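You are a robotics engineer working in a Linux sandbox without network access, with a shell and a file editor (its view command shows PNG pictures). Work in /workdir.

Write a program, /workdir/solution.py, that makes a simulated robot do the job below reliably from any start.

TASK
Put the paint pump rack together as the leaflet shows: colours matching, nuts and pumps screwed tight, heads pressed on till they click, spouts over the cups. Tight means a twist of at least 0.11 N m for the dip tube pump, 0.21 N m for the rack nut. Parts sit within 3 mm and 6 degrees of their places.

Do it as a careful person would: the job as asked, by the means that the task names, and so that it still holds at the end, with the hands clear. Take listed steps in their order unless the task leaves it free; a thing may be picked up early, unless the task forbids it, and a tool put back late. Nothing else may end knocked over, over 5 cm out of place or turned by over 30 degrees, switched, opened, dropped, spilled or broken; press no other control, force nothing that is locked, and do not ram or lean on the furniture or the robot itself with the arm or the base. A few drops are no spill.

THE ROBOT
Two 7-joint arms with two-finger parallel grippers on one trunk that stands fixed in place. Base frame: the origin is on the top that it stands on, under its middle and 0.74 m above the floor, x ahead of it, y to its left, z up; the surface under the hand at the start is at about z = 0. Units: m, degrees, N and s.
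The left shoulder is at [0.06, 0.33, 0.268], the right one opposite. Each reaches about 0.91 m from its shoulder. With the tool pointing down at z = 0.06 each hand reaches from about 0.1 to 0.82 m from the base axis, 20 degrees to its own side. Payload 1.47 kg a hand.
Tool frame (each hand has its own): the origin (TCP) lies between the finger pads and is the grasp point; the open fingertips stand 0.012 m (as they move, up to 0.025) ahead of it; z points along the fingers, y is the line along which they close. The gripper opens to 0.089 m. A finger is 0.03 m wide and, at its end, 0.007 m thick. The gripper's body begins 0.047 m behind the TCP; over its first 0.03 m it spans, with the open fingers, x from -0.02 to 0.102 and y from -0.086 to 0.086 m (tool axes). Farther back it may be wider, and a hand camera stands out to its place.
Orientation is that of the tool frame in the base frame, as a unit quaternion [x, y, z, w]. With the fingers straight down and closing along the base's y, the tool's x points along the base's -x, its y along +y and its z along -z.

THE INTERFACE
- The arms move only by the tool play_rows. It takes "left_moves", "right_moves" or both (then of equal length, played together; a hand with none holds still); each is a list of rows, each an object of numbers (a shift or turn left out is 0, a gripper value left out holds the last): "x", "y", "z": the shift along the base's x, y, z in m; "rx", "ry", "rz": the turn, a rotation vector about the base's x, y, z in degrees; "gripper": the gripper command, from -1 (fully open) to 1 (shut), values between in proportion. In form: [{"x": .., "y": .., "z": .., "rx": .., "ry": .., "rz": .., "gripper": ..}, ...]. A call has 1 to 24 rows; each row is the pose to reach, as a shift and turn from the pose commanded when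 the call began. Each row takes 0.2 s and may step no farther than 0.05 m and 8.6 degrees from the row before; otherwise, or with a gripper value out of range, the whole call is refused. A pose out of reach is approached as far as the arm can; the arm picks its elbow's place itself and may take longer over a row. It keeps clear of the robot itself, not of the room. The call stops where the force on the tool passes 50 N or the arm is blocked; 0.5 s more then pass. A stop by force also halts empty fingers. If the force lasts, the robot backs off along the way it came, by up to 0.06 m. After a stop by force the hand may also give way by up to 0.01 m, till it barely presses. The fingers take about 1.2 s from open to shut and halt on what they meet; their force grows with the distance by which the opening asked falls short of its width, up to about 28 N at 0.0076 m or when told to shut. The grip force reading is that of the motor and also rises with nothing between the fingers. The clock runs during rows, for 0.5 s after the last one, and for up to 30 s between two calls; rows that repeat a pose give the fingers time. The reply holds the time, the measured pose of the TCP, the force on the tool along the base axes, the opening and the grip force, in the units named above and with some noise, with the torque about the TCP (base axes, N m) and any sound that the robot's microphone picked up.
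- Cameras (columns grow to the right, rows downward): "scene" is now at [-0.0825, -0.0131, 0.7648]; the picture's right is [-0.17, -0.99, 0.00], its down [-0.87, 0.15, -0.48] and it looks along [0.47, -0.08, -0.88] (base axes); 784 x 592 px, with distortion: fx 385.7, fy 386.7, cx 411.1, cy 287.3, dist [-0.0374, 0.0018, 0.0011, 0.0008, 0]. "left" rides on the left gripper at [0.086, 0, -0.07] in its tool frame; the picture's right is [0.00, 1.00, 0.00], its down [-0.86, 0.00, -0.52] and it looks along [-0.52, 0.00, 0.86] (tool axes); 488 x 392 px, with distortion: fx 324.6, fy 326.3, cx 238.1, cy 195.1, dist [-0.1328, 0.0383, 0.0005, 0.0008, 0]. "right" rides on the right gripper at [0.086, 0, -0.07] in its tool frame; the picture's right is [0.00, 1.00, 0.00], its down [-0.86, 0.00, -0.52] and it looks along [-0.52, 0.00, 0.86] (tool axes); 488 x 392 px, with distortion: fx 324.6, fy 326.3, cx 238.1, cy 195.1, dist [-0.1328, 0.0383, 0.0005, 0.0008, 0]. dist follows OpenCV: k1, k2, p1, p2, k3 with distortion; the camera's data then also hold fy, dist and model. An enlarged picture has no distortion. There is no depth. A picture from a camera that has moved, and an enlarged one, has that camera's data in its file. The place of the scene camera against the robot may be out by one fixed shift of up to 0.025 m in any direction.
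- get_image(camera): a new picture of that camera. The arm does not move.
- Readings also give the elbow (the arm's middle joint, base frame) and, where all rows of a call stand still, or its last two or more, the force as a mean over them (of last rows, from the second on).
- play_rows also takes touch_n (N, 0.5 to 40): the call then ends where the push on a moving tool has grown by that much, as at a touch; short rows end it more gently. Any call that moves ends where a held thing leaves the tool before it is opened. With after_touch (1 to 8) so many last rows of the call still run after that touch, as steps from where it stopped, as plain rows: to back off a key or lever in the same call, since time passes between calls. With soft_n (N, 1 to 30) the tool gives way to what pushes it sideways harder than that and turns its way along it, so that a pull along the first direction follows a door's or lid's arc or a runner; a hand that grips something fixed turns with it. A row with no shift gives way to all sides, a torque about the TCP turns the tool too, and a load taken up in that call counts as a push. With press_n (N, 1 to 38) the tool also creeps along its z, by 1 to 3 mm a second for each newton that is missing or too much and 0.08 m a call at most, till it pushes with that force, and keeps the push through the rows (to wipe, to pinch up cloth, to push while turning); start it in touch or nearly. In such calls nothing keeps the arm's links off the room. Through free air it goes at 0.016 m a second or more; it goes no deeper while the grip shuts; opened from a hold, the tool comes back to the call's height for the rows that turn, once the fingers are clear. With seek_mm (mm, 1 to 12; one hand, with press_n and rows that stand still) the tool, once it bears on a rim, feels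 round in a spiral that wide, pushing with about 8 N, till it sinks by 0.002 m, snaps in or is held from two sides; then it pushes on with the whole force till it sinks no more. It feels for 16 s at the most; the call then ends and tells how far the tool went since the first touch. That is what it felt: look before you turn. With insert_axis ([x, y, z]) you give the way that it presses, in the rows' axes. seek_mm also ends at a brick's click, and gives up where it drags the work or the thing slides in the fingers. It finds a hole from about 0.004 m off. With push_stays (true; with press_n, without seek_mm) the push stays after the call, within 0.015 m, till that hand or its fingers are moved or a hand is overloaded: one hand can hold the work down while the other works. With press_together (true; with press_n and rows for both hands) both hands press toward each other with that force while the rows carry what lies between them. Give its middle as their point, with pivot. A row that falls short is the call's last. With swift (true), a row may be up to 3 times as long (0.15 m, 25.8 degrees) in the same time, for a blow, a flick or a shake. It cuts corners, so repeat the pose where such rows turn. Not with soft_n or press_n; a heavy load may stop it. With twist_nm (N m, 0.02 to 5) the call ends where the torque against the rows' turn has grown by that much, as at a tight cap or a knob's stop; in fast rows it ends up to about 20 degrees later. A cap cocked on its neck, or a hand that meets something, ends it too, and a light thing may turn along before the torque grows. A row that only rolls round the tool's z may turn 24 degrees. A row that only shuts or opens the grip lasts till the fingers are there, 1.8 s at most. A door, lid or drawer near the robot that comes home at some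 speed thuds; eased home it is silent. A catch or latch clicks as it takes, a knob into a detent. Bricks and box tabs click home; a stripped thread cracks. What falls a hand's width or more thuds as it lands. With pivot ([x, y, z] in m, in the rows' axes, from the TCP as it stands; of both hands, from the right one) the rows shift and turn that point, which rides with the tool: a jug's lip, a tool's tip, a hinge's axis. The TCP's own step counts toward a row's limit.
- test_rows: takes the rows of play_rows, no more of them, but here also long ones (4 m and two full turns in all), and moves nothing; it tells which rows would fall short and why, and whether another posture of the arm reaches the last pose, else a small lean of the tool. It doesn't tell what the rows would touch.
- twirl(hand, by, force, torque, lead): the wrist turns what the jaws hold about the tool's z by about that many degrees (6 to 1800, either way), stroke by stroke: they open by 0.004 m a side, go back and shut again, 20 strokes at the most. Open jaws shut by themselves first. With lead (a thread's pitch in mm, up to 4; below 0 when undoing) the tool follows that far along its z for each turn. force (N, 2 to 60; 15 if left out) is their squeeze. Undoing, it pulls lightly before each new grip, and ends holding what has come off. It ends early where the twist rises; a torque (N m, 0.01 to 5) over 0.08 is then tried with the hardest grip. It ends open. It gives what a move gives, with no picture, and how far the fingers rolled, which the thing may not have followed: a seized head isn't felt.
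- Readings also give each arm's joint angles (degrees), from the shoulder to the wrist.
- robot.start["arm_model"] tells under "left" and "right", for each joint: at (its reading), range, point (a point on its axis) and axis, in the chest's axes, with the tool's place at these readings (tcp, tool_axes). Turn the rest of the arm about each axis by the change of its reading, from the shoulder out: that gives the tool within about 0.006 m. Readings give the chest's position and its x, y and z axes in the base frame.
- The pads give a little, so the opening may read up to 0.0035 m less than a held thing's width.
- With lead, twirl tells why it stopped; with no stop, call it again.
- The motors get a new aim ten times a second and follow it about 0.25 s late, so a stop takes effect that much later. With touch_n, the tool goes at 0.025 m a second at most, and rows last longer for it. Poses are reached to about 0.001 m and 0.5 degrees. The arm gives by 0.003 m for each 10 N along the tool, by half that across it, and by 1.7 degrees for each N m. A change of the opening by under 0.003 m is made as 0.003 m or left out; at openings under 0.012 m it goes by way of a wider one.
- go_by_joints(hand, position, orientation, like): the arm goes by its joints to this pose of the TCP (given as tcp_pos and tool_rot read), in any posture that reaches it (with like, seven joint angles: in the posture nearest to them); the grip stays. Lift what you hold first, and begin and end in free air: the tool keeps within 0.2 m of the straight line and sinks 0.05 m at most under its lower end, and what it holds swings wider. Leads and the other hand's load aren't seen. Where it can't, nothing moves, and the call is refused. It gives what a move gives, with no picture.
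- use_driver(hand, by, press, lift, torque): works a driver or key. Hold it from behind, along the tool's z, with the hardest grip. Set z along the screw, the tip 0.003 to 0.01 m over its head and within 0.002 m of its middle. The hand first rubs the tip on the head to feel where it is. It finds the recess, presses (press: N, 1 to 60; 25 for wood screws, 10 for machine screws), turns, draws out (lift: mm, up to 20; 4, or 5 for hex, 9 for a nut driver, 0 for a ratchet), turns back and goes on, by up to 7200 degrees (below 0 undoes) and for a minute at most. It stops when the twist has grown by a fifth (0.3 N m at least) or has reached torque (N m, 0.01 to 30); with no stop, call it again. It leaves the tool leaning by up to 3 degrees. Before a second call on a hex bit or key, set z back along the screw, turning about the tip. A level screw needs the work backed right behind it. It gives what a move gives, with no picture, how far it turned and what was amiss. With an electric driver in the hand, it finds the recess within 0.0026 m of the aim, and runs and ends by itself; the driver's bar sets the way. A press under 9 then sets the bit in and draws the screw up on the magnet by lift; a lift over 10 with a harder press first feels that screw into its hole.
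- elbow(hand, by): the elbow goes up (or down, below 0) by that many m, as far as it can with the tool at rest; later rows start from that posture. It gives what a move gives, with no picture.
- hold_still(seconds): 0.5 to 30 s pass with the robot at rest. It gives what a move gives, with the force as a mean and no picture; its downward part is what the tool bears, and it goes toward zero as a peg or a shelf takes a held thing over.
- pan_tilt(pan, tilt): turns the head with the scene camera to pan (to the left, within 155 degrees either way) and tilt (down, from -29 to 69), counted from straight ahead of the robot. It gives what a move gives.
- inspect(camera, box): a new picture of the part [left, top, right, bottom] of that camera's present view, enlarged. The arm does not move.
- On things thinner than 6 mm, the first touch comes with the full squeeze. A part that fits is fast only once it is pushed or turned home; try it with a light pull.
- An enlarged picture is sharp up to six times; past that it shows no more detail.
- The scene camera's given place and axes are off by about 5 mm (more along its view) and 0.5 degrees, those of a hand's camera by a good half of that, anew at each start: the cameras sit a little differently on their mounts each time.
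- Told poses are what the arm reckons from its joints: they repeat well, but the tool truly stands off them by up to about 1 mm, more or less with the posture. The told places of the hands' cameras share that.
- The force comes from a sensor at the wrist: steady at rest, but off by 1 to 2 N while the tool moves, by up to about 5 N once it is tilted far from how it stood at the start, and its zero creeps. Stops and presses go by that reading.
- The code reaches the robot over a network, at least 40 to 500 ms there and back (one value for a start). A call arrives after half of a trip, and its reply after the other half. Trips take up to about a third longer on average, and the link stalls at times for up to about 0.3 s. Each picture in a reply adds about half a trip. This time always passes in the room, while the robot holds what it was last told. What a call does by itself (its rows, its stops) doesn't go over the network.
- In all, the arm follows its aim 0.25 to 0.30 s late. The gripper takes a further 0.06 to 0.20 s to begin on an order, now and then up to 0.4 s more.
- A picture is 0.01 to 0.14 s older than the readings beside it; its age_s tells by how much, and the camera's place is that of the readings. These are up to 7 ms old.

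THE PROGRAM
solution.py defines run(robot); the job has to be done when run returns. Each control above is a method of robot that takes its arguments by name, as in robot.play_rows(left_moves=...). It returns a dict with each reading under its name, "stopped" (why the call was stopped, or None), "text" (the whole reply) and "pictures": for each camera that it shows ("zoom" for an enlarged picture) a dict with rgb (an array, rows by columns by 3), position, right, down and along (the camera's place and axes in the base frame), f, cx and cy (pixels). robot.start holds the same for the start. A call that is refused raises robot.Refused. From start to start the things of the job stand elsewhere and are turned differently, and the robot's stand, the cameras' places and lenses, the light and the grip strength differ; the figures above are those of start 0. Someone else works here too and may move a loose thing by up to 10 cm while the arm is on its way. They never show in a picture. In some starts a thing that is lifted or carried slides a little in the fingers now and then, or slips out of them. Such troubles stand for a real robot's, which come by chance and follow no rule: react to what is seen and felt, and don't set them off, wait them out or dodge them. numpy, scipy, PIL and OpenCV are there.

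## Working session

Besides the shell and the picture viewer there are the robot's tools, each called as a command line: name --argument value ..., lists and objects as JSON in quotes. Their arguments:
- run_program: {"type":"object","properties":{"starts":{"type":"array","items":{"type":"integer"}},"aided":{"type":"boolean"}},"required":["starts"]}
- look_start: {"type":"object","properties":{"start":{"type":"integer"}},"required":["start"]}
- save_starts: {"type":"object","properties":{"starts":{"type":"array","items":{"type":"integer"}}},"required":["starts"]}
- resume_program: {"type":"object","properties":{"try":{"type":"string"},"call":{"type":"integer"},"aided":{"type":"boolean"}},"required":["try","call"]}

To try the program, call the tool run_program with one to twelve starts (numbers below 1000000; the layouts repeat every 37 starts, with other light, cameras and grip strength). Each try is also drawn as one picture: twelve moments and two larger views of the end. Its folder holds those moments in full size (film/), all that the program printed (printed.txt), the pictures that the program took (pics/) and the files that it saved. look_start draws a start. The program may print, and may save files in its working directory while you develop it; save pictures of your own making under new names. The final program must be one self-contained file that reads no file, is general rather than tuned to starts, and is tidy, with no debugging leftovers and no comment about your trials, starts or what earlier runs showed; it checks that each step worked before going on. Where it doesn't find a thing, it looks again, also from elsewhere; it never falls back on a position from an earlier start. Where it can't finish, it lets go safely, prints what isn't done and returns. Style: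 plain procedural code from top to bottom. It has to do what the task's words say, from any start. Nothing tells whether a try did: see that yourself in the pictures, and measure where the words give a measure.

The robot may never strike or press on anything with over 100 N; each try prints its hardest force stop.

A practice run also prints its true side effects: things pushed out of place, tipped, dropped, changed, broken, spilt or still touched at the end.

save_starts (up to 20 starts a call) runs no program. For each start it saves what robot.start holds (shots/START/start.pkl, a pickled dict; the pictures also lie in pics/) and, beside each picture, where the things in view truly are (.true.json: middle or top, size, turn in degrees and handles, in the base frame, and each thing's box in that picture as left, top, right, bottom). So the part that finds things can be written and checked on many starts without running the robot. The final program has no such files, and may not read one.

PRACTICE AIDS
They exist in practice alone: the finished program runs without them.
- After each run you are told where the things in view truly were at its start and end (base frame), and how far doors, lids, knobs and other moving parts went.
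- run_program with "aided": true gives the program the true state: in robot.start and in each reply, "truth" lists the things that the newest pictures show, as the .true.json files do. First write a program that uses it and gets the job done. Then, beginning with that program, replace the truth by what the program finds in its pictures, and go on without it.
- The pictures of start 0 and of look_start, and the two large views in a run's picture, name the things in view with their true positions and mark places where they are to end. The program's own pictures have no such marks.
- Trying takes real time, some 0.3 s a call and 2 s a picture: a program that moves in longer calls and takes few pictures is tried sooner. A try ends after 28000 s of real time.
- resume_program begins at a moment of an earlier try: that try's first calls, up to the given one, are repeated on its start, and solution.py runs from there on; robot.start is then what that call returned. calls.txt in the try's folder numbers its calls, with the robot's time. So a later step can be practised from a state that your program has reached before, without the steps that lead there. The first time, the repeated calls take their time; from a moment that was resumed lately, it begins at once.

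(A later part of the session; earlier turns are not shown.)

```bash
cd /workdir; cat src/85_handle.py src/90_job.py
```

```text
# ---------------------------------------------------------------- picking and carrying

def holds(hand, width):
    return abs(opening_of(hand) - width) < min(0.007, 0.7 * width)


def held_pose(hand):
    return tool_of(hand) @ HELD[hand][1]


def tool_for(hand, pose, height=0.0):
    """The tool's pose at which the held thing is that high over the pose."""
    return moved(pose, height * Z) @ np.linalg.inv(HELD[hand][1])


def let_go(hand):
    pose, (name, _) = held_pose(hand), HELD.pop(hand)
    THINGS[name]["pose"] = pose
    set_opening(hand, THINGS[name]["width"] + SLACKS[-1])


def check_grip(hand):
    name = HELD[hand][0]
    if not holds(hand, THINGS[name]["width"]):
        raise Trouble(f"the {name} has slipped in the fingers")


def loose_things_near(point, reach):
    gaps = {name: solids_gap(np.r_[point, 0][None], placed(thing["pose"], SOLIDS[thing["kind"]]), 1)
            for name, thing in THINGS.items() if "seat" not in thing and name != "leaflet"}
    return sorted((name for name in gaps if gaps[name] < reach), key=gaps.get)


def look_round(hand, name):
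    """Checks a thing and its neighbours from above; tells whether all is as it was noted."""
    place = place_of(THINGS[name]["pose"])
    views = [picture(hand), close_up("scene", place, 0.35)]
    near = {other: THINGS[other]["pose"] for other in loose_things_near(place, 0.11)}
    if not recheck(name, views):
        find(name)
        return False
    for other in near:
        if other != name:
            recheck(other, views)
    return all(distance(THINGS[other]["pose"], pose) < 0.006 for other, pose in near.items())


def grasp(name, plan):
    """Picks the thing up as planned, unless it turns out to lie elsewhere; tells which."""
    hand, lifts, width = plan["hand"], plan["lifts"], plan["width"]
    ROBOT["attempt"] = hand, THINGS[name]["pose"] @ plan["grip"]
    bring(hand, plan["joints"])
    set_opening(hand, width + plan["slack"])
    if not look_round(hand, name):
        return False
    before = THINGS[name]["pose"]
    if any(slide(hand, moved(before @ plan["grip"], lift), touch_n=6) for lift in lifts[2:4]):
        raise Trouble(f"something is in the way above the {name}")
    seen = recheck(name, looks_at(hand, place_of(before), 0.16))
    if seen is not False and distance(THINGS[name]["pose"], before) < 0.005:
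        tool = THINGS[name]["pose"] @ plan["grip"]
        settle(hand, moved(tool, lifts[3]))
        if slide(hand, tool, touch_n=5) and distance(tool, tool_of(hand)) > 0.002:
            raise Trouble(f"the fingers do not get round the {name}")
        set_opening(hand, width - 0.012)
        if not holds(hand, width):
            set_opening(hand, width + plan["slack"])
            raise Trouble(f"the fingers have missed the {name}")
        THINGS[name]["width"] = width
        HELD[hand], ROBOT["attempt"] = (name, np.linalg.inv(plan["grip"])), None
    else:
        tool, lifts = before @ plan["grip"], lifts[:3]
    for lift in lifts[3::-1]:
        slide(hand, moved(tool, lift), 0.015)
        if hand in HELD:
            check_grip(hand)
    return hand in HELD


def watch(hand, point, width):
    """Looks how the held thing lies in the fingers and where the rack stands."""
    check_grip(hand)
    views = looks_at(hand, point, width)
    measure_hold(hand, views)
    if recheck("rack", views) is False:
        find("rack")
    return views


def carry(hand, goals_of, wrist=None):
    """Takes the held thing to high above one of its goals, and returns that goal."""
    name = HELD[hand][0]
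    for _ in range(4):
        rack, hold = THINGS["rack"]["pose"], HELD[hand][1]
        goal, joints = plan_put(hand, goals_of(name), wrist)
        ROBOT["attempt"] = hand, tool_for(hand, goal)
        travel(hand, joints)
        watch(hand, place_of(goal) + 0.05 * Z, 0.4)
        if (alike(rack, THINGS["rack"]["pose"], 0.006, 3) and alike(hold, HELD[hand][1], 0.006, 4)
                and alike(tool_of(hand), tool_for(hand, goal, LIFTS[0, 2]), 0.02, 8)):
            return goal
    raise Trouble(f"the {name} or the rack keeps shifting")


def set_down(hand):
    """Puts the held thing on a free spot of the table."""
    goal = carry(hand, free_places)
    slide(hand, tool_for(hand, goal, 0.02), touch_n=6)
    slide(hand, tool_for(hand, goal, -0.008), 0.003, touch_n=3)
    let_go(hand)
    rise(hand, 0.12)


def make_room(name):
    """Moves the thing to where it is easier to take, or else one that is in its way."""
    for other in [name] + loose_things_near(place_of(THINGS[name]["pose"]), 0.18):
        kind = THINGS[other]["kind"]
        if kind in GRIPS and (other == name or hampers(other, name)):
            plan = plan_pick(other, free_places(other), GRIPS[kind], ANY_LEAN)
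            if plan:
                if grasp(other, plan):
                    set_down(plan["hand"])
                return
    ROBOT["failures"].clear()
    raise Trouble(f"there is no way to take hold of the {name}")


def hampers(other, name):
    balls = balls_at(THINGS[name]["pose"], thing_balls(THINGS[name]["kind"]))
    return solids_gap(balls, placed(THINGS[other]["pose"], SOLIDS[THINGS[other]["kind"]])) < 0.045
# ---------------------------------------------------------------- fitting the parts

THREADS = {"nut": (1.5, 0.29), "pump": (4.0, 0.16)}  # pitch in mm, and the twist to reach in N m
WOUND_BACK = -135  # the right wrist's angle that leaves room to start a thread


def aim_of(name, rough, views=()):
    """The part's exact goal near a rough one; bottles and pumps have some play on the rack."""
    kind, colour = WANTED[name]
    poses = (seats_of(name)[:, None] @ likenesses(kind)).reshape(-1, 4, 4)
    goal = poses[np.abs(poses - rough).sum((1, 2)).argmin()]
    below = {"pump": THINGS.get(f"{colour} bottle"), "head": THINGS.get(f"{colour} pump"),
             "cup": {"kind": "cup ring", "colour": None, "pose": moved(goal, -BASE_TOP * Z)}}.get(kind)
    if below and views:
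        pose, _ = fit(below, below["pose"], views, (0.0015, 0.0015, 0, 0, 0, 0), 0.002)
        goal = moved(goal, place_of(pose) - place_of(below["pose"]))
    return goal


def take(name):
    """Gets the part into a hand in such a way that it can be fitted, and tells which hand."""
    kind = WANTED[name][0]
    for _ in range(8):
        plan = plan_pick(name, seats_of(name), GRIPS[kind][:1], LEANS[kind])
        if not plan:
            make_room(name)
        elif grasp(name, plan):
            return plan["hand"]
    raise Trouble(f"the {name} could not be picked up")


def hover(hand, name):
    """Brings the held part to just above the rack, and returns its goal there."""
    kind = WANTED[name][0]
    clear = FITS[kind][2] - FITS[kind][1] + 0.006
    for _ in range(3):
        goal = aim_of(name, carry(hand, seats_of, WOUND_BACK if kind == "nut" else None))
        tool = tool_for(hand, goal, clear + 0.004)
        if slide(hand, tool, touch_n=6):
            check_grip(hand)
            raise Trouble(f"something is in the way of the {name}")
        views = watch(hand, place_of(goal) + clear * Z, 0.3 if kind == "plate" else 0.17)
        goal = aim_of(name, goal, views)
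        if alike(tool_of(hand), tool_for(hand, goal, clear + 0.004), 0.008, 5):
            settle(hand, tool_for(hand, goal, clear))
            return goal
        rise(hand, 0.06)
    raise Trouble(f"the {name} or the rack keeps shifting")


def height_over(hand, goal):
    return place_of(held_pose(hand))[2] - place_of(goal)[2]


def load_of(hand):
    return np.array([ROBOT["reading"][hand + "_force"], ROBOT["reading"][hand + "_torque"]])


def bearing_side(hand):
    """Presses lightly, and tells by the torque on which side of its axis the held part bears."""
    before = load_of(hand)
    play(hand, [row_of(-0.002 * Z, NONE)] * 3)
    force, torque = load_of(hand) - before
    torque += np.cross(place_of(tool_of(hand)) - place_of(held_pose(hand)), force)
    return unit(np.cross(force, torque) * (1, 1, 0)) * (force[2] > 1.5)


def feel_in(hand, name, goal, has_taken):
    """Lowers the part at its goal, and then at places round it, till it takes.
    A pump's collar is instead moved on to the side at which it bears on the neck."""
    kind, aim = WANTED[name][0], goal
    if kind == "pump" and slide(hand, tool_for(hand, goal, 0.013), touch_n=4):
        raise Trouble(f"the tube of the {name} does not go in")
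    for ring, azimuth in [*itertools.product((1, 1.8), (0, 180, 120, 300, 240, 60)), (0, 0)]:
        slide(hand, tool_for(hand, aim, -0.005), 0.001 if kind == "pump" else 0.004, touch_n=4)
        check_grip(hand)
        if has_taken(hand, aim):
            return
        if kind == "pump":
            aim = moved(aim, FITS[kind][3] * bearing_side(hand))
        else:
            aim = moved(goal, ring * FITS[kind][3] * bearing(azimuth + 30 * ring, 90))
        rise(hand, 0.004)
        slide(hand, tool_for(hand, aim, height_over(hand, goal)))
    raise Trouble(f"the {name} does not go in")


def is_down(hand, goal):
    return height_over(hand, goal) < 0.0035


def roll(hand, degrees):
    """Turns the held part clockwise about its own axis under a light push."""
    for _ in range(2):
        pivot = place_of(held_pose(hand)) - place_of(tool_of(hand))
        play(hand, [{"rz": -degrees * i / 32} for i in range(1, 17)], press_n=5, pivot=pivot.tolist())


def thread_takes(hand, goal):
    """Turns the part against its thread, and tells whether that draws it down."""
    if not is_down(hand, goal):
        return False
    play(hand, [{}] * 8, press_n=5)
    before, room = height_over(hand, goal), min(165 - MIRROR[hand] * joints_of(hand)[6], 270)
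    roll(hand, room)
    if height_over(hand, goal) < before - 0.0004:
        return True
    roll(hand, -room)
    return False


def push_straight(hand, tool, most, deepest):
    """Pushes down along the tool pose's line till a click is heard, which it tells, or till the
    force or depth is reached. The arm would bend aside under the load, so each step is righted."""
    for _ in range(45):
        by, spin = difference(tool, tool_of(hand))
        if clicked() or ROBOT["reading"][hand + "_force"][2] > most or by[2] > deepest:
            break
        if play(hand, [row_of(by * (0.8, 0.8, 0) - 0.0015 * Z, 0.8 * spin)])["stopped"]:
            break
    return clicked()


def clicked():
    return "snap" in ROBOT["sounds"] or "click" in ROBOT["sounds"]


def ease_off(hand, tool):
    """Takes the push away again, along the same line."""
    for _ in range(12):
        force = ROBOT["reading"][hand + "_force"][2]
        if force < 4:
            return
        by, spin = difference(tool, tool_of(hand))
        play(hand, [row_of(by * (1, 1, 0) + min(0.0004 * force, 0.005) * Z, spin)])


def stem_enters(hand, goal):
    """Pushes the head on, and tells whether it has gone over the stem."""
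    tool, before = tool_for(hand, goal), height_over(hand, goal)
    entered = push_straight(hand, tool, 19, 0.014) or height_over(hand, goal) < before - 0.0025
    if entered:
        push_straight(hand, tool, 38, 0.014)
    ease_off(hand, tool)
    return entered


def upright_tool(hand, point):
    """The tool pointing down at the point, turned as it is now."""
    return shift(*point) @ turn(Z, heading(tool_of(hand)[:3, 1]) - 90) @ turn(Y, 180)


def thumb_press(hand, name):
    """Presses a head home with the shut fingertips."""
    top = place_of(THINGS[name]["pose"]) * (1, 1, 0) + (FITS["head"][0] + 0.027) * Z
    tool = upright_tool(hand, top + fingertip(0) * Z)
    rise(hand, 0.045)
    set_opening(hand, 0)
    settle(hand, moved(tool, 0.016 * Z))
    slide(hand, tool, 0.003, touch_n=4)
    push_straight(hand, tool, 45, 0.003)
    ease_off(hand, tool)
    if not clicked():
        raise Trouble(f"the {name} does not click on")


def grip_from_above(name):
    """Takes a pump that sits loose in its bottle by the collar; returns the hand and the goal."""
    width = GRIPS["pump"][0][0]
    grip = shift(z=0.005 + fingertip(width)) @ turn(Y, 180)
    goal = seats_of(name)[0]
    tools = goal @ likenesses("pump") @ grip
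    costs = finger_costs(name, goal, tools, width)
    reaches = {hand: best_reach(hand, tools, costs, wrist=WOUND_BACK) for hand in HANDS}
    hand = min(HANDS, key=lambda hand: reaches[hand][0])
    cost, best, joints = reaches[hand]
    if np.isinf(cost):
        raise Trouble(f"no hand gets at the {name} from above")
    ROBOT["attempt"] = hand, tools[best]
    bring(hand, joints)
    set_opening(hand, width + SLACKS[0])
    goal = tools[best] @ np.linalg.inv(grip)
    for height, extent in ((LIFTS[0, 2], 0.4), (0.03, 0.17)):
        slide(hand, moved(goal @ grip, height * Z), touch_n=6)
        views = looks_at(hand, place_of(goal) + 0.01 * Z, extent)
        if recheck("rack", views) is False:
            raise Trouble("the rack is no longer in its place")
        goal = aim_of(name, goal, views)
    settle(hand, moved(goal @ grip, 0.03 * Z))
    if slide(hand, goal @ grip, touch_n=5):
        raise Trouble(f"the fingers do not get round the {name}")
    set_opening(hand, width - 0.012)
    HELD[hand] = name, np.linalg.inv(grip)
    check_grip(hand)
    return hand, goal


def tighten(hand, name):
    """Screws a part whose thread has taken down till the twist has grown enough."""
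    kind, pose = WANTED[name][0], THINGS[name]["pose"]
    pitch, torque = THREADS[kind]
    lowest = FITS[kind][0] + 0.004 + fingertip(THINGS[name]["width"])
    height = place_of(pose)[2] - FITS[kind][0] + lowest + 0.001
    for _ in range(8):
        settle(hand, upright_tool(hand, np.r_[place_of(pose)[:2], height]))
        reply = command("twirl", hand=hand, by=1800, lead=pitch, torque=torque)
        if "torque asked" in (reply["stopped"] or ""):
            return
        if "hold nothing" in (reply["stopped"] or ""):
            break
        height = max(place_of(tool_of(hand))[2], lowest)
    raise Trouble(f"the {name} does not get tight")


def check_seat(hand, name, goal):
    """Looks whether a part that has been let go sits in its place, and notes it there."""
    thing = THINGS[name]
    home = goal.copy()
    home[2, 3] = FITS[thing["kind"]][0]
    thing["pose"] = home
    seat = np.linalg.inv(THINGS["rack"]["pose"]) @ home
    views = looks_at(hand, place_of(home) + 0.02 * Z, 0.38 if name == "plate" else 0.25)
    recheck("rack", views)
    for view in views:
        cover(view, (name,))
    pose, _ = fit(thing, THINGS["rack"]["pose"] @ seat, views, (0.002, 0.002, 0.002, 1, 1, 2), 0.003)
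    (score,), _ = agreement(thing, pose[None], views, 0.0006)
    if score < 0.6 * SURE or not alike(pose, THINGS["rack"]["pose"] @ seat, 0.004, 6):
        raise Trouble(f"the {name} is not seen in its place")
    thing["seat"] = seat
    note("rack", THINGS["rack"]["pose"])


def mount(name):
    """Takes a part from the table and fits it to the rack."""
    kind = WANTED[name][0]
    hand = take(name)
    goal = hover(hand, name)
    ROBOT["sounds"] = ""
    feel_in(hand, name, goal, {"nut": thread_takes, "head": stem_enters}.get(kind, is_down))
    let_go(hand)
    if kind == "pump":
        rise(hand, 0.12)
        hand, goal = grip_from_above(name)
        slide(hand, tool_for(hand, goal, -0.005), 0.003, touch_n=3)
        if not any(thread_takes(hand, goal) for _ in range(3)):
            raise Trouble(f"the thread of the {name} does not take")
        let_go(hand)
    if kind in THREADS:
        tighten(hand, name)
    if kind == "head" and not clicked():
        thumb_press(hand, name)
    rise(hand, 0.1)
    check_seat(hand, name, goal)


# ---------------------------------------------------------------- the job

STEPS = [name for kind in ("bottle", "plate", "nut", "pump", "cup", "head")
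         for name in WANTED if WANTED[name][0] == kind]


def recover():
    """Gets the hands clear after a mishap, and looks for whatever has left them."""
    lost = []
    for hand in HANDS:
        if hand in HELD and not holds(hand, THINGS[HELD[hand][0]]["width"]):
            lost.append(HELD[hand][0])
            let_go(hand)
        if place_of(tool_of(hand))[2] < 0.28:
            rise(hand, 0.12, 0.01)
        if hand in HELD:
            set_down(hand)
    for name in lost:
        find(name)


def missing():
    return [name for name in STEPS if "seat" not in THINGS.get(name, {})]


def assemble():
    for name in missing():
        for _ in range(4):
            ROBOT["attempt"] = None
            try:
                if name not in THINGS:
                    find(name)
                mount(name)
                break
            except Trouble as trouble:
                print(f"{name}: {trouble}")
                if ROBOT["attempt"]:
                    ROBOT["failures"].append(ROBOT["attempt"])
                recover()
        else:
            return


def run(robot):
    wake(robot)
    try:
        survey()
        assemble()
    except Trouble as trouble:
        print(trouble)
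    for hand in HANDS:
        park(hand)
    print(f"Not done: {', '.join(missing())}." if missing() else "The rack is put together.")
```

```bash
cd /workdir; cat w/aid.py w/log.py w/drops.py w/build.py w/ed.py w/brief.sh w/off.py w/dr.py w/t2.py
```

```text
# ---- development overlay
import pickle, time, sys, json
np.set_printoptions(precision=4, suppress=True, linewidth=160)
KINDS = {"pump rack base": "rack", "square bottle": "bottle", "drip cup": "cup", "neck plate": "plate", "dip tube pump": "pump",
         "pump head": "head", "rack nut": "nut", "drying stand": "stand", "leaflet": "leaflet"}
KEPT = []
T0 = time.time()
def keep(view, tag=''):
    v = {k: x for k, x in view.items() if not k.startswith('_')}; v['tag'] = tag; KEPT.append(v); return view
def save(name='pics.pkl'): pickle.dump(KEPT, open(name, 'wb'))
def extra(r):
    skip=('time','left_tcp','left_tool','left_force','left_torque','left_width','left_gripper','left_joint','left_elbow','left_mean','chest','head pan','left joints allow','truth')
    skip=skip+tuple(s.replace('left','right') for s in skip)
    return ' | '.join(l for l in r['text'].split('\n') if not l.startswith(skip)).replace('; the commanded pose now lies on the row\'s line, as far along as the tool got','')
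def show(tag, h):
    r = ROBOT['reading']
    print(tag,'t',r['time'],'p',r[h+'_tcp_pos'],'F',r[h+'_force'],'T',r[h+'_torque'],'w',r[h+'_width'],'g',r[h+'_gripper_force'],'|',extra(r))
def truth_pose(t):
    k = KINDS[t['name']]; c = np.array(t['centre'])
    return k, c, t['yaw'], t['tilt']
def known_things(s):
    out = []
    for c in ('scene', 'left', 'right'):
        for t in json.load(open(f'/workdir/shots/{s}/pics/000_{c}.true.json'))['things']:
            if not any(o['name'] == t['name'] and o['centre'] == t['centre'] for o in out): out.append(t)
    return out
def pose_from_truth(t):
    k = KINDS[t['name']]; c = np.array(t['centre']); yaw = t['yaw']; foot = t['foot_top_z'][0]
    if k == 'rack': return k, shift(c[0], c[1], 0) @ turn(Z, yaw + 90) @ shift(0.024)
    if k in ('plate', 'stand'): return k, shift(c[0], c[1], foot) @ turn(Z, yaw + 90)
    if k == 'head': return k, shift(c[0], c[1], foot) @ turn(Z, yaw - 90) @ shift(-0.023)
    if k == 'leaflet': return k, shift(c[0], c[1], 0) @ turn(Z, yaw + 90) @ shift(-0.0965)
    if k == 'pump': return k, shift(*c) @ turn(Z, yaw) @ turn(Y, -t['tilt']) @ shift(z=0.07 - 0.048)
    return k, shift(c[0], c[1], foot) @ turn(Z, yaw)
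def fill_things(ts):
    for i, t in enumerate(ts):
        k, p = pose_from_truth(t); THINGS[k if k in ('rack', 'plate', 'stand', 'leaflet') else f'{k}{i}'] = dict(kind=k, pose=p, colour=None)
_as_view = as_view
def as_view(camera, picture):
    v = _as_view(camera, picture); v['rgb'] = picture['rgb']; return v
def keep(view, tag=''):
    v = {k: x for k, x in view.items() if k not in ('image', 'hides', 'rgb')}; v['tag'] = tag; v['robot'] = np.float32(v['robot'])
    v['jpg'] = cv2.imencode('.jpg', view['rgb'], [cv2.IMWRITE_JPEG_QUALITY, 97, cv2.IMWRITE_JPEG_SAMPLING_FACTOR, cv2.IMWRITE_JPEG_SAMPLING_FACTOR_444])[1]
    KEPT.append(v); return view
def revive(v):
    v = dict(v)
    if 'jpg' in v: v['rgb'] = cv2.imdecode(v['jpg'], 1)
    image = v['rgb'] / ROBOT['white'][v['camera']]
    v['image'] = np.float32(image / np.percentile(image.mean(2), 60))
    if 'held' not in v:
        v['held'] = {}; v['robot'] = np.concatenate([v['robot']] + [balls_in(solid, 0.03) for solid in robot_solids(0)])
    return v
def overlay(view, items, scale=1.0, gamma=1.0):
    I = cv2.resize(view['rgb'], None, fx=scale, fy=scale, interpolation=cv2.INTER_CUBIC)
    for thing, pose in items:
        rows, _ = looks(thing)
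        p, n, sh = outline(rows, (place_of(view['pose']) - place_of(pose)) @ pose[:3, :3]); p = carried(pose, p); uv = project(view, p)
        vis = in_sight(view, p, uv) if 'hides' in view else sh
        for u, ok in zip((uv[sh] + .5) * scale - .5, vis[sh]):
            if np.abs(u).max() < 5000: cv2.circle(I, (int(u[0] * 8), int(u[1] * 8)), 6, (0, 255, 0) if ok else (255, 0, 255), -1, cv2.LINE_AA, 3)
    return I
CALLS = [0]
_command = command
TRUTH = []
def command(name, **kw):
    try: r = _command(name, **kw)
    except ROBOT['link'].Refused as e: print('REFUSED', name, str(e)[:150]); raise
    CALLS[0] += 1
    if 'truth' in r: TRUTH[:] = r['truth']
    return r
def checkpoint(tag):
    R = {k: v for k, v in ROBOT.items() if k != 'link'}; R['reading'] = {k: v for k, v in R['reading'].items() if k != 'pictures'}
    R['lenses'] = {c: {k: (np.zeros(v.shape, bool) if k == 'image' else v) for k, v in l.items() if k not in ('rgb', 'hides')} for c, l in R['lenses'].items()}
    pickle.dump((THINGS, HELD, R, CALLS[0]), open(f'state_{tag}_{CALLS[0]}.pkl', 'wb'))
    print('CP', tag, CALLS[0], 't', ROBOT['reading']['time'], 'real', round(time.time() - T0))
def restore(robot, path, call=0):
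    t, h, r, c = pickle.load(open('/workdir/runs/' + path, 'rb')); THINGS.update(t); HELD.update(h); ROBOT.update(r); ROBOT['link'] = robot; CALLS[0] = call or c; ROBOT.setdefault('sounds', ''); ROBOT.setdefault('failures', [])
def rel(a, b):
    d = np.linalg.inv(b) @ a
    return (place_of(d) * 1e3).round(1).tolist(), Rotation.from_matrix(d[:3, :3]).as_rotvec(degrees=True).round(1).tolist()
def snap(views, items, name, px=440):
    ims = [overlay(v, items, px / v['rgb'].shape[1] * 1.5) for v in views]
    h = max(i.shape[0] for i in ims)
    cv2.imwrite(name + '.jpg', np.hstack([np.pad(i, ((0, h - i.shape[0]), (0, 0), (0, 0))) for i in ims])[..., ::-1])
TAG = ['']
def as_view(camera, picture):
    v = _as_view(camera, picture); v['rgb'] = picture['rgb']; v['n'] = CALLS[0]
    if CALLS[0]: keep(v, TAG[0])
    return v
def mounts(): return {c: rel(m, np.eye(4)) for c, m in ROBOT['mounts'].items()}
# ---- logging overlay
LOG = []
import builtins
_LOGF = open('log.txt', 'w')
def print(*a, **k):
    builtins.print(*a, file=_LOGF, flush=True)
    if not str(a[0]).startswith(('CP', 'REFUSED')) and not str(a[0]).strip().isdigit(): builtins.print(*a)
def log(*a): print('%6.0f' % ROBOT['reading']['time'], *a, flush=True)
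def wrap(name, before=None, after=None):
    f = globals()[name]
    def g(*a, **k):
        c = before(*a, **k) if before else None
        r = f(*a, **k)
        if after: after(r, c, *a, **k)
        return r
    globals()[name] = g
def _mount_before(name):
    TAG[0] = name; checkpoint(name.replace(' ', '_'))
wrap('mount', _mount_before)
wrap('plan_pick', lambda *a: time.process_time(), lambda r, c, name, goals, grips, leans: log(' plan', name, 'relay' if leans is ANY_LEAN else '', r and (r['hand'], round(float(r['cost']), 1), r['slack'], r['width'], 'lean', round(float(angle_between(r['grip'][:3, 2], -Z))), 'way', r['lifts'][3].round(3).tolist()), 'cpu %.1f' % (time.process_time() - c)))
def _recheck_after(r, c, name, views):
    d = rel(THINGS[name]['pose'], c)
    if r is not True or np.abs(d[0]).max() > 1.5 or np.abs(d[1]).max() > 2: log('  recheck', name, r, d)
wrap('recheck', lambda name, views: THINGS[name]['pose'], _recheck_after)
wrap('measure_hold', lambda hand, views: held_pose(hand), lambda r, c, hand, views: log('  hold %.2f' % r, rel(held_pose(hand), c), 'w', opening_of(hand)))
wrap('find', lambda name: log('  find', name), lambda r, c, name: log('  found', name, place_of(THINGS[name]['pose']).round(3), THINGS[name]['pose'][:3, 2].round(2)))
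for _n in ('is_down', 'thread_takes', 'stem_enters'):
    wrap(_n, None, lambda r, c, hand, goal, n=_n: log('  ' + n, bool(r), rel(held_pose(hand), goal)[0], 'F', ROBOT['reading'][hand + '_force'], 'w', opening_of(hand), ROBOT['sounds']))
wrap('push_straight', None, lambda r, c, hand, tool, *a: log('  push', r, rel(tool_of(hand), tool)[0], 'F', ROBOT['reading'][hand + '_force']))
wrap('set_down', lambda hand: log('  set_down', HELD[hand][0]))
_command2 = command
def command(name, **kw):
    r = _command2(name, **kw)
    x = extra(r) if 'left_tcp_pos' in r else ''
    if name == 'twirl': log('  twirl', 'z %.4f' % place_of(tool_of(kw['hand']))[2], x[:230])
    elif x and not ('as much as was asked' in x and 'heard' not in x and kw.get('touch_n', 9) < 5) and name in ('play_rows', 'go_by_joints'): log('  !', name, x[:200])
    return r
_fit = fit
def fit(*a, **k):
    r = _fit(*a, **k); LOG[:] = [(a[1], r[0])]; return r
_agreement = agreement
SC = [0]
def agreement(*a):
    r = _agreement(*a); SC[0] = (r[0].max(), r[1].max()); return r
_check_seat = check_seat
def check_seat(hand, name, goal):
    try: _check_seat(hand, name, goal)
    finally: log('  seat', name, rel(LOG[0][1], LOG[0][0]), 'score %.2f seen %.2f' % SC[0])
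wrap('survey', None, lambda r, c: (log('survey missing', [n for n in WANTED if n not in THINGS]), checkpoint('survey')))
_run = run
def run(robot):
    try: _run(robot)
    finally: checkpoint('end'); save()
wrap('roll', lambda hand, d: (place_of(tool_of(hand))[2], joints_of(hand)[6]), lambda r, c, hand, d: log('   roll %.0f sank %.2f j7 %.0f' % (d, 1e3 * (c[0] - place_of(tool_of(hand))[2]), c[1])))
DROPS = []
RNG = [None]
def drop(hand, name):
    """dev: emulate a slip-out at a random moment of the carry"""
    u = RNG[0].random(); w = THINGS[name]['width']
    g = float(1 - 2 * (w + 0.008) / FULL_OPEN)
    goal, joints = plan_put(hand, seats_of(name), None)
    if u < 0.15:
        rise(hand, -RNG[0].uniform(0.02, 0.1)); v = 0.05 * Z; kind = 'lift'
    elif u < 0.6:
        way = [joints_of(hand)] + find_way(hand, joints); k = RNG[0].integers(len(way) - 1); f = RNG[0].uniform(0.05, 0.9)
        for j in way[1:k + 1]: hop(hand, j)
        j = way[k] + f * (way[k + 1] - way[k]); hop(hand, j)
        v = unit(place_of(forward(hand, (j + 0.05 * (way[k + 1] - way[k]))[None])[0][0]) - place_of(tool_of(hand))) * RNG[0].uniform(0.03, 0.09); kind = 'travel'
    else:
        travel(hand, joints); k = WANTED[name][0]
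        low = FITS[k][2] - FITS[k][1] + 0.035
        slide(hand, tool_for(hand, goal, RNG[0].uniform(min(low, 0.14), 0.14))); v = -0.015 * Z; kind = 'descent'
    p = place_of(held_pose(hand))
    play(hand, [dict(row_of(v * i / 4, NONE), gripper=g) for i in range(1, 5)])
    log('DROP', name, kind, p.round(3), v.round(2))
    return kind, p
def run(robot):
    wake(robot); survey()
    seed = int(abs(place_of(THINGS['rack']['pose'])[1]) * 1e4); RNG[0] = np.random.default_rng(seed)
    import os; s = int(os.getcwd().split('start')[-1])
    mounted = STEPS[:{0: 1, 1: 3}.get(s % 4, 4)]
    try:
        for name in STEPS:
            if s % 4 == 0 and 'plate' == name: continue
            try:
                if name in mounted: mount(name); continue
                TAG[0] = name
                hand = take(name); kind, p = drop(hand, name); let_go(hand); rise(hand, 0.05)
                command('hold_still', seconds=2)
                command('get_image', camera='scene'); ts = list(TRUTH)
                old = THINGS.pop(name); n0 = CALLS[0]
                place = p * (1, 1, 0) + 0.03 * Z
                views = []
                for azimuth, tilt in ((0, 0), (0, 35), (90, 35), (180, 35), (270, 35)):
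                    views += view_of(place, bearing(azimuth, tilt), 0.36); ts += TRUTH
                park(hand); park(OTHER[hand]); views.append(close_up('scene', place, 0.5)); ts += TRUTH
                others = [place_of(t['pose']) for t in THINGS.values() if t['kind'] == old['kind']]
                c = [t for t in ts if KINDS.get(t['name']) == old['kind']]
                t = max(c, key=lambda t: min([length((np.array(t['centre']) - o)[:2]) for o in others] + [1]) - 0.1 * length((np.array(t['centre']) - p)[:2]))
                builtins.print(name, kind, 'h %.2f' % p[2], 'moved', (np.array(t['centre']) - p)[:2].round(2), 'z', t['centre'][2], 'tilt', t['tilt'])
                checkpoint('drop_' + name.replace(' ', '_'))
                DROPS.append(dict(name=name, thing=old, kind=kind, p=p, truth=t, lo=n0, hi=CALLS[0]))
                THINGS[name] = dict(old, pose=pose_from_truth(t)[1])
            except Trouble as e:
                builtins.print(name, 'TROUBLE', e)
                try: recover()
                except Trouble as e: builtins.print(e)
    finally:
        pickle.dump(DROPS, open('drops.pkl', 'wb')); save()
import glob,sys
parts=[open(f).read().strip('\n') for f in sorted(glob.glob('/workdir/src/*.py'))]
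text='\n\n\n'.join(parts)+'\n'
open('/workdir/w/sol.py','w').write(text)
for f in sys.argv[1:]: text+='\n\n'+open(f).read()
open('/workdir/solution.py','w').write(text)
print(len(text.split('\n')),'lines')
def sub(f,old,new):
    s=open('/workdir/src/'+f).read(); assert old in s,(f,old); open('/workdir/src/'+f,'w').write(s.replace(old,new))
def between(f,a,b,new):
    s=open('/workdir/src/'+f).read(); i=s.index(a); j=s.index(b,i+1) if b else len(s); open('/workdir/src/'+f,'w').write(s[:i]+new+s[j:])
#!/bin/bash
# brief.sh run start...
r=$1; shift
for s in "$@"; do echo == $s; python3 - /workdir/runs/${r}_start$s/log.txt <<'PY'
import sys,re
part='';tries=0
for l in open(sys.argv[1]):
    l=l.rstrip()
    if l.startswith('CP'):
        part=l.split()[1]+'@'+l.split()[2]; continue
    nums=[abs(float(x)) for x in re.findall(r'-?\d+\.\d+',l)]
    if ' hold ' in l and nums[0]>0.33 and max(nums[1:7])<2.6: continue
    if ' seat ' in l and nums[6]>0.45 and max(nums[:6])<2.6: continue
    if 'recheck' in l and ('None' in l or ('True' in l and max(nums)<4.5)): continue
    if ' plan ' in l and 'relay' not in l and 'None' not in l and nums[0]<9: continue
    if re.search(r'push |heard: snap$|stem_enters True|survey missing \[\]|^REFUSED|set_down|  roll |twirl z.*strokes: \d+$|twirl.*asked for$',l): continue
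    if 'is_down False' in l: tries+=1; last=nums[2]; continue
    if 'is_down True' in l:
        if tries>2: print(part,'tries',tries,last)
        tries=0; continue
    if 'thread_takes True' in l: continue
    if tries: print(part,'tries',tries,last); tries=0
    l=re.sub(r' F \[[^]]*\]| cpu .*|stopped \((left|right) hand\): |, .way., \[0.0, 0.0, 0.03\]','',l); l=re.sub(r' +',' ',l)
    print(part,l[:170])
PY
done
import sys,pickle,os; sys.path.insert(0,'/workdir/w')
exec(open('/workdir/w/sol.py').read()); exec(open('/workdir/w/aid.py').read())
from PIL import Image
from montage import montage
def offline(s=0):
    class R: start=pickle.load(open(f'/workdir/shots/{s}/start.pkl','rb'))
    THINGS.clear();HELD.clear();wake(R)
import glob
def survey_data(d):
    TR,start=pickle.load(open(d+'/truth.pkl','rb'))
    class R: pass
    R.start=start;THINGS.clear();HELD.clear();wake(R)
    return TR,[revive(v) for v in pickle.load(open(d+'/pics.pkl','rb'))]
def sheet(ims,cols,scale=1,labels=None): montage([Image.fromarray(i) for i in ims],'/workdir/w/m.png',cols,scale,labels=labels)
def found(d):
    TR,_=survey_data(d);V,T,M=pickle.load(open(d+'/found.pkl','rb'));THINGS.update(T);ROBOT['mounts'].update(M)
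    return TR,[revive(v) for v in V]
def crops(V,P,items,size=.09,px=150,limit=8):
    out=[]
    for v in V:
        uv=project(v,np.array([P]))[0];H,W=v['rgb'].shape[:2]
        if not(0<uv[0]<W and 0<uv[1]<H) or (P-place_of(v['pose']))@v['pose'][:3,2]<0: continue
        s=px/(size*v['f']/np.linalg.norm(P-place_of(v['pose'])));I=overlay(v,items,s)
        out.append(cv2.getRectSubPix(I,(px,px),tuple(map(float,(uv+.5)*s-.5))))
    return (out+[np.zeros((px,px,3),np.uint8)]*limit)[:limit]
def load(d, state='survey'):
    d = '/workdir/runs/' + d
    t, h, r, c = pickle.load(open(f'{d}/state_{state}.pkl', 'rb')); THINGS.clear(); HELD.clear(); THINGS.update(t); HELD.update(h); ROBOT.update(r)
    V = [revive(v) for v in pickle.load(open(d + '/pics.pkl', 'rb'))]
    for v in V: v['pose'] = v['told'] @ ROBOT['mounts'][v['camera']]
    return V
def mounts(): return {c: rel(m, np.eye(4)) for c, m in ROBOT['mounts'].items()}
def residuals(thing, pose, views, reach=0.0015):
    rows, _ = looks(thing); out = []
    for k, v in enumerate(views):
        p, n, sh = outline(rows, (place_of(v['pose']) - place_of(pose)) @ pose[:3, :3]); P, N = carried(pose, p), rotated(pose, n)
        sh &= in_sight(v, P, project(v, P))
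        if sh.sum() < 6: continue
        off, st, px = find_edges(v, P[sh], N[sh], rows[sh, 15:18], reach)
        out += [(k, i, o, s, *nn) for i, o, s, nn in zip(np.flatnonzero(sh), off, st, n[sh]) if s > 0.08]
    return np.array(out), rows
def state(path):
    t, h, r, c = pickle.load(open('/workdir/runs/' + path, 'rb')); THINGS.clear(); HELD.clear(); THINGS.update(t); HELD.update(h); ROBOT.update(r)
def topmap(extra=(), name='/workdir/w/m.png', s=800):
    I = np.full((int(0.9 * s), int(1.5 * s), 3), 255, np.uint8); y0 = place_of(THINGS['rack']['pose'])[1]
    def draw(b, col):
        for x, y, z, r in b[np.argsort(b[:, 2])]: cv2.circle(I, (int((0.75 + y0 - y) * s), int((0.8 - x) * s)), max(int(r * s), 1), col, -1 if col != (0, 200, 0) else 1)
    for so in robot_solids(): draw(balls_in(so, 0.02), (200, 200, 200))
    for n, t in THINGS.items(): draw(balls_at(t['pose'], thing_balls(t['kind'])), {'red': (0, 0, 255), 'blue': (255, 0, 0), 'yellow': (0, 200, 230)}.get(t['colour'], {'stand': (100, 160, 200), 'plate': (150, 150, 150), 'leaflet': (220, 220, 180)}.get(t['kind'], (60, 60, 60))))
    for b in extra: draw(b, (0, 200, 0))
    cv2.imwrite(name, I); return I
def at(d, tag, i=0):
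    f = sorted(glob.glob(f'/workdir/runs/{d}/state_{tag}_*.pkl'), key=lambda f: int(f.split('_')[-1][:-4]))[i]
    state(f[len('/workdir/runs/'):]); return f
def pics(d, tag=None, lo=0, hi=10**9):
    V = [revive(v) for v in pickle.load(open(f'/workdir/runs/{d}/pics.pkl', 'rb')) if (tag is None or v['tag'] == tag) and lo <= v['n'] <= hi]
    for v in V: v['pose'] = v['told'] @ ROBOT['mounts'][v['camera']]
    return V
from off import *
def cases(starts=(8,9,10,11)):
    for s in starts:
        d=f'034_start{s}'; P=pickle.load(open(f'/workdir/runs/{d}/pics.pkl','rb'))
        for D in pickle.load(open(f'/workdir/runs/{d}/drops.pkl','rb')):
            if (s,D['name'])==(10,'yellow pump'): continue
            at(d,'drop_'+D['name'].replace(' ','_'))
            V=[revive(v) for v in P if D['lo']<v['n']<=D['hi']]
            for v in V: v['pose']=v['told']@ROBOT['mounts'][v['camera']]
            yield s,D,V
from dr import *
import time
CEN={'bottle':(0,0,.061),'plate':(0,0,.004),'nut':(0,0,.01),'pump':(0,0,-0.022),'cup':(0,0,.02),'head':(.023,0,.0137)}
out={}
for s,D,V in cases(eval(sys.argv[1])):
    th=D['thing']; t=time.time()
    if len(sys.argv)>2 and th['kind'] not in sys.argv[2]: continue
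    # earlier dropped things at their found poses
    for (s2,n2),p2 in out.items():
        if s2==s: THINGS[n2]['pose']=p2
    T=np.array(D['truth']['centre'])
    sc,p=best_match(D['name'],V,around(D['p'],0.27),True)
    err=length(carried(p,np.array([CEN[th['kind']]]))[0]-T)*1e3
    if err<6: out[s,D['name']]=p
    if err>3 or sc<0.55: print(s,D['name'],'score %.2f err %.1f tilt %.0f/%.0f'%(sc,err,angle_between(p[:3,2],Z),D['truth']['tilt']),place_of(p).round(3),'%.0fs'%(time.time()-t),flush=True)
pickle.dump(out,open('fallen_%s.pkl'%eval(sys.argv[1])[0],'wb')); print(len(out))
```

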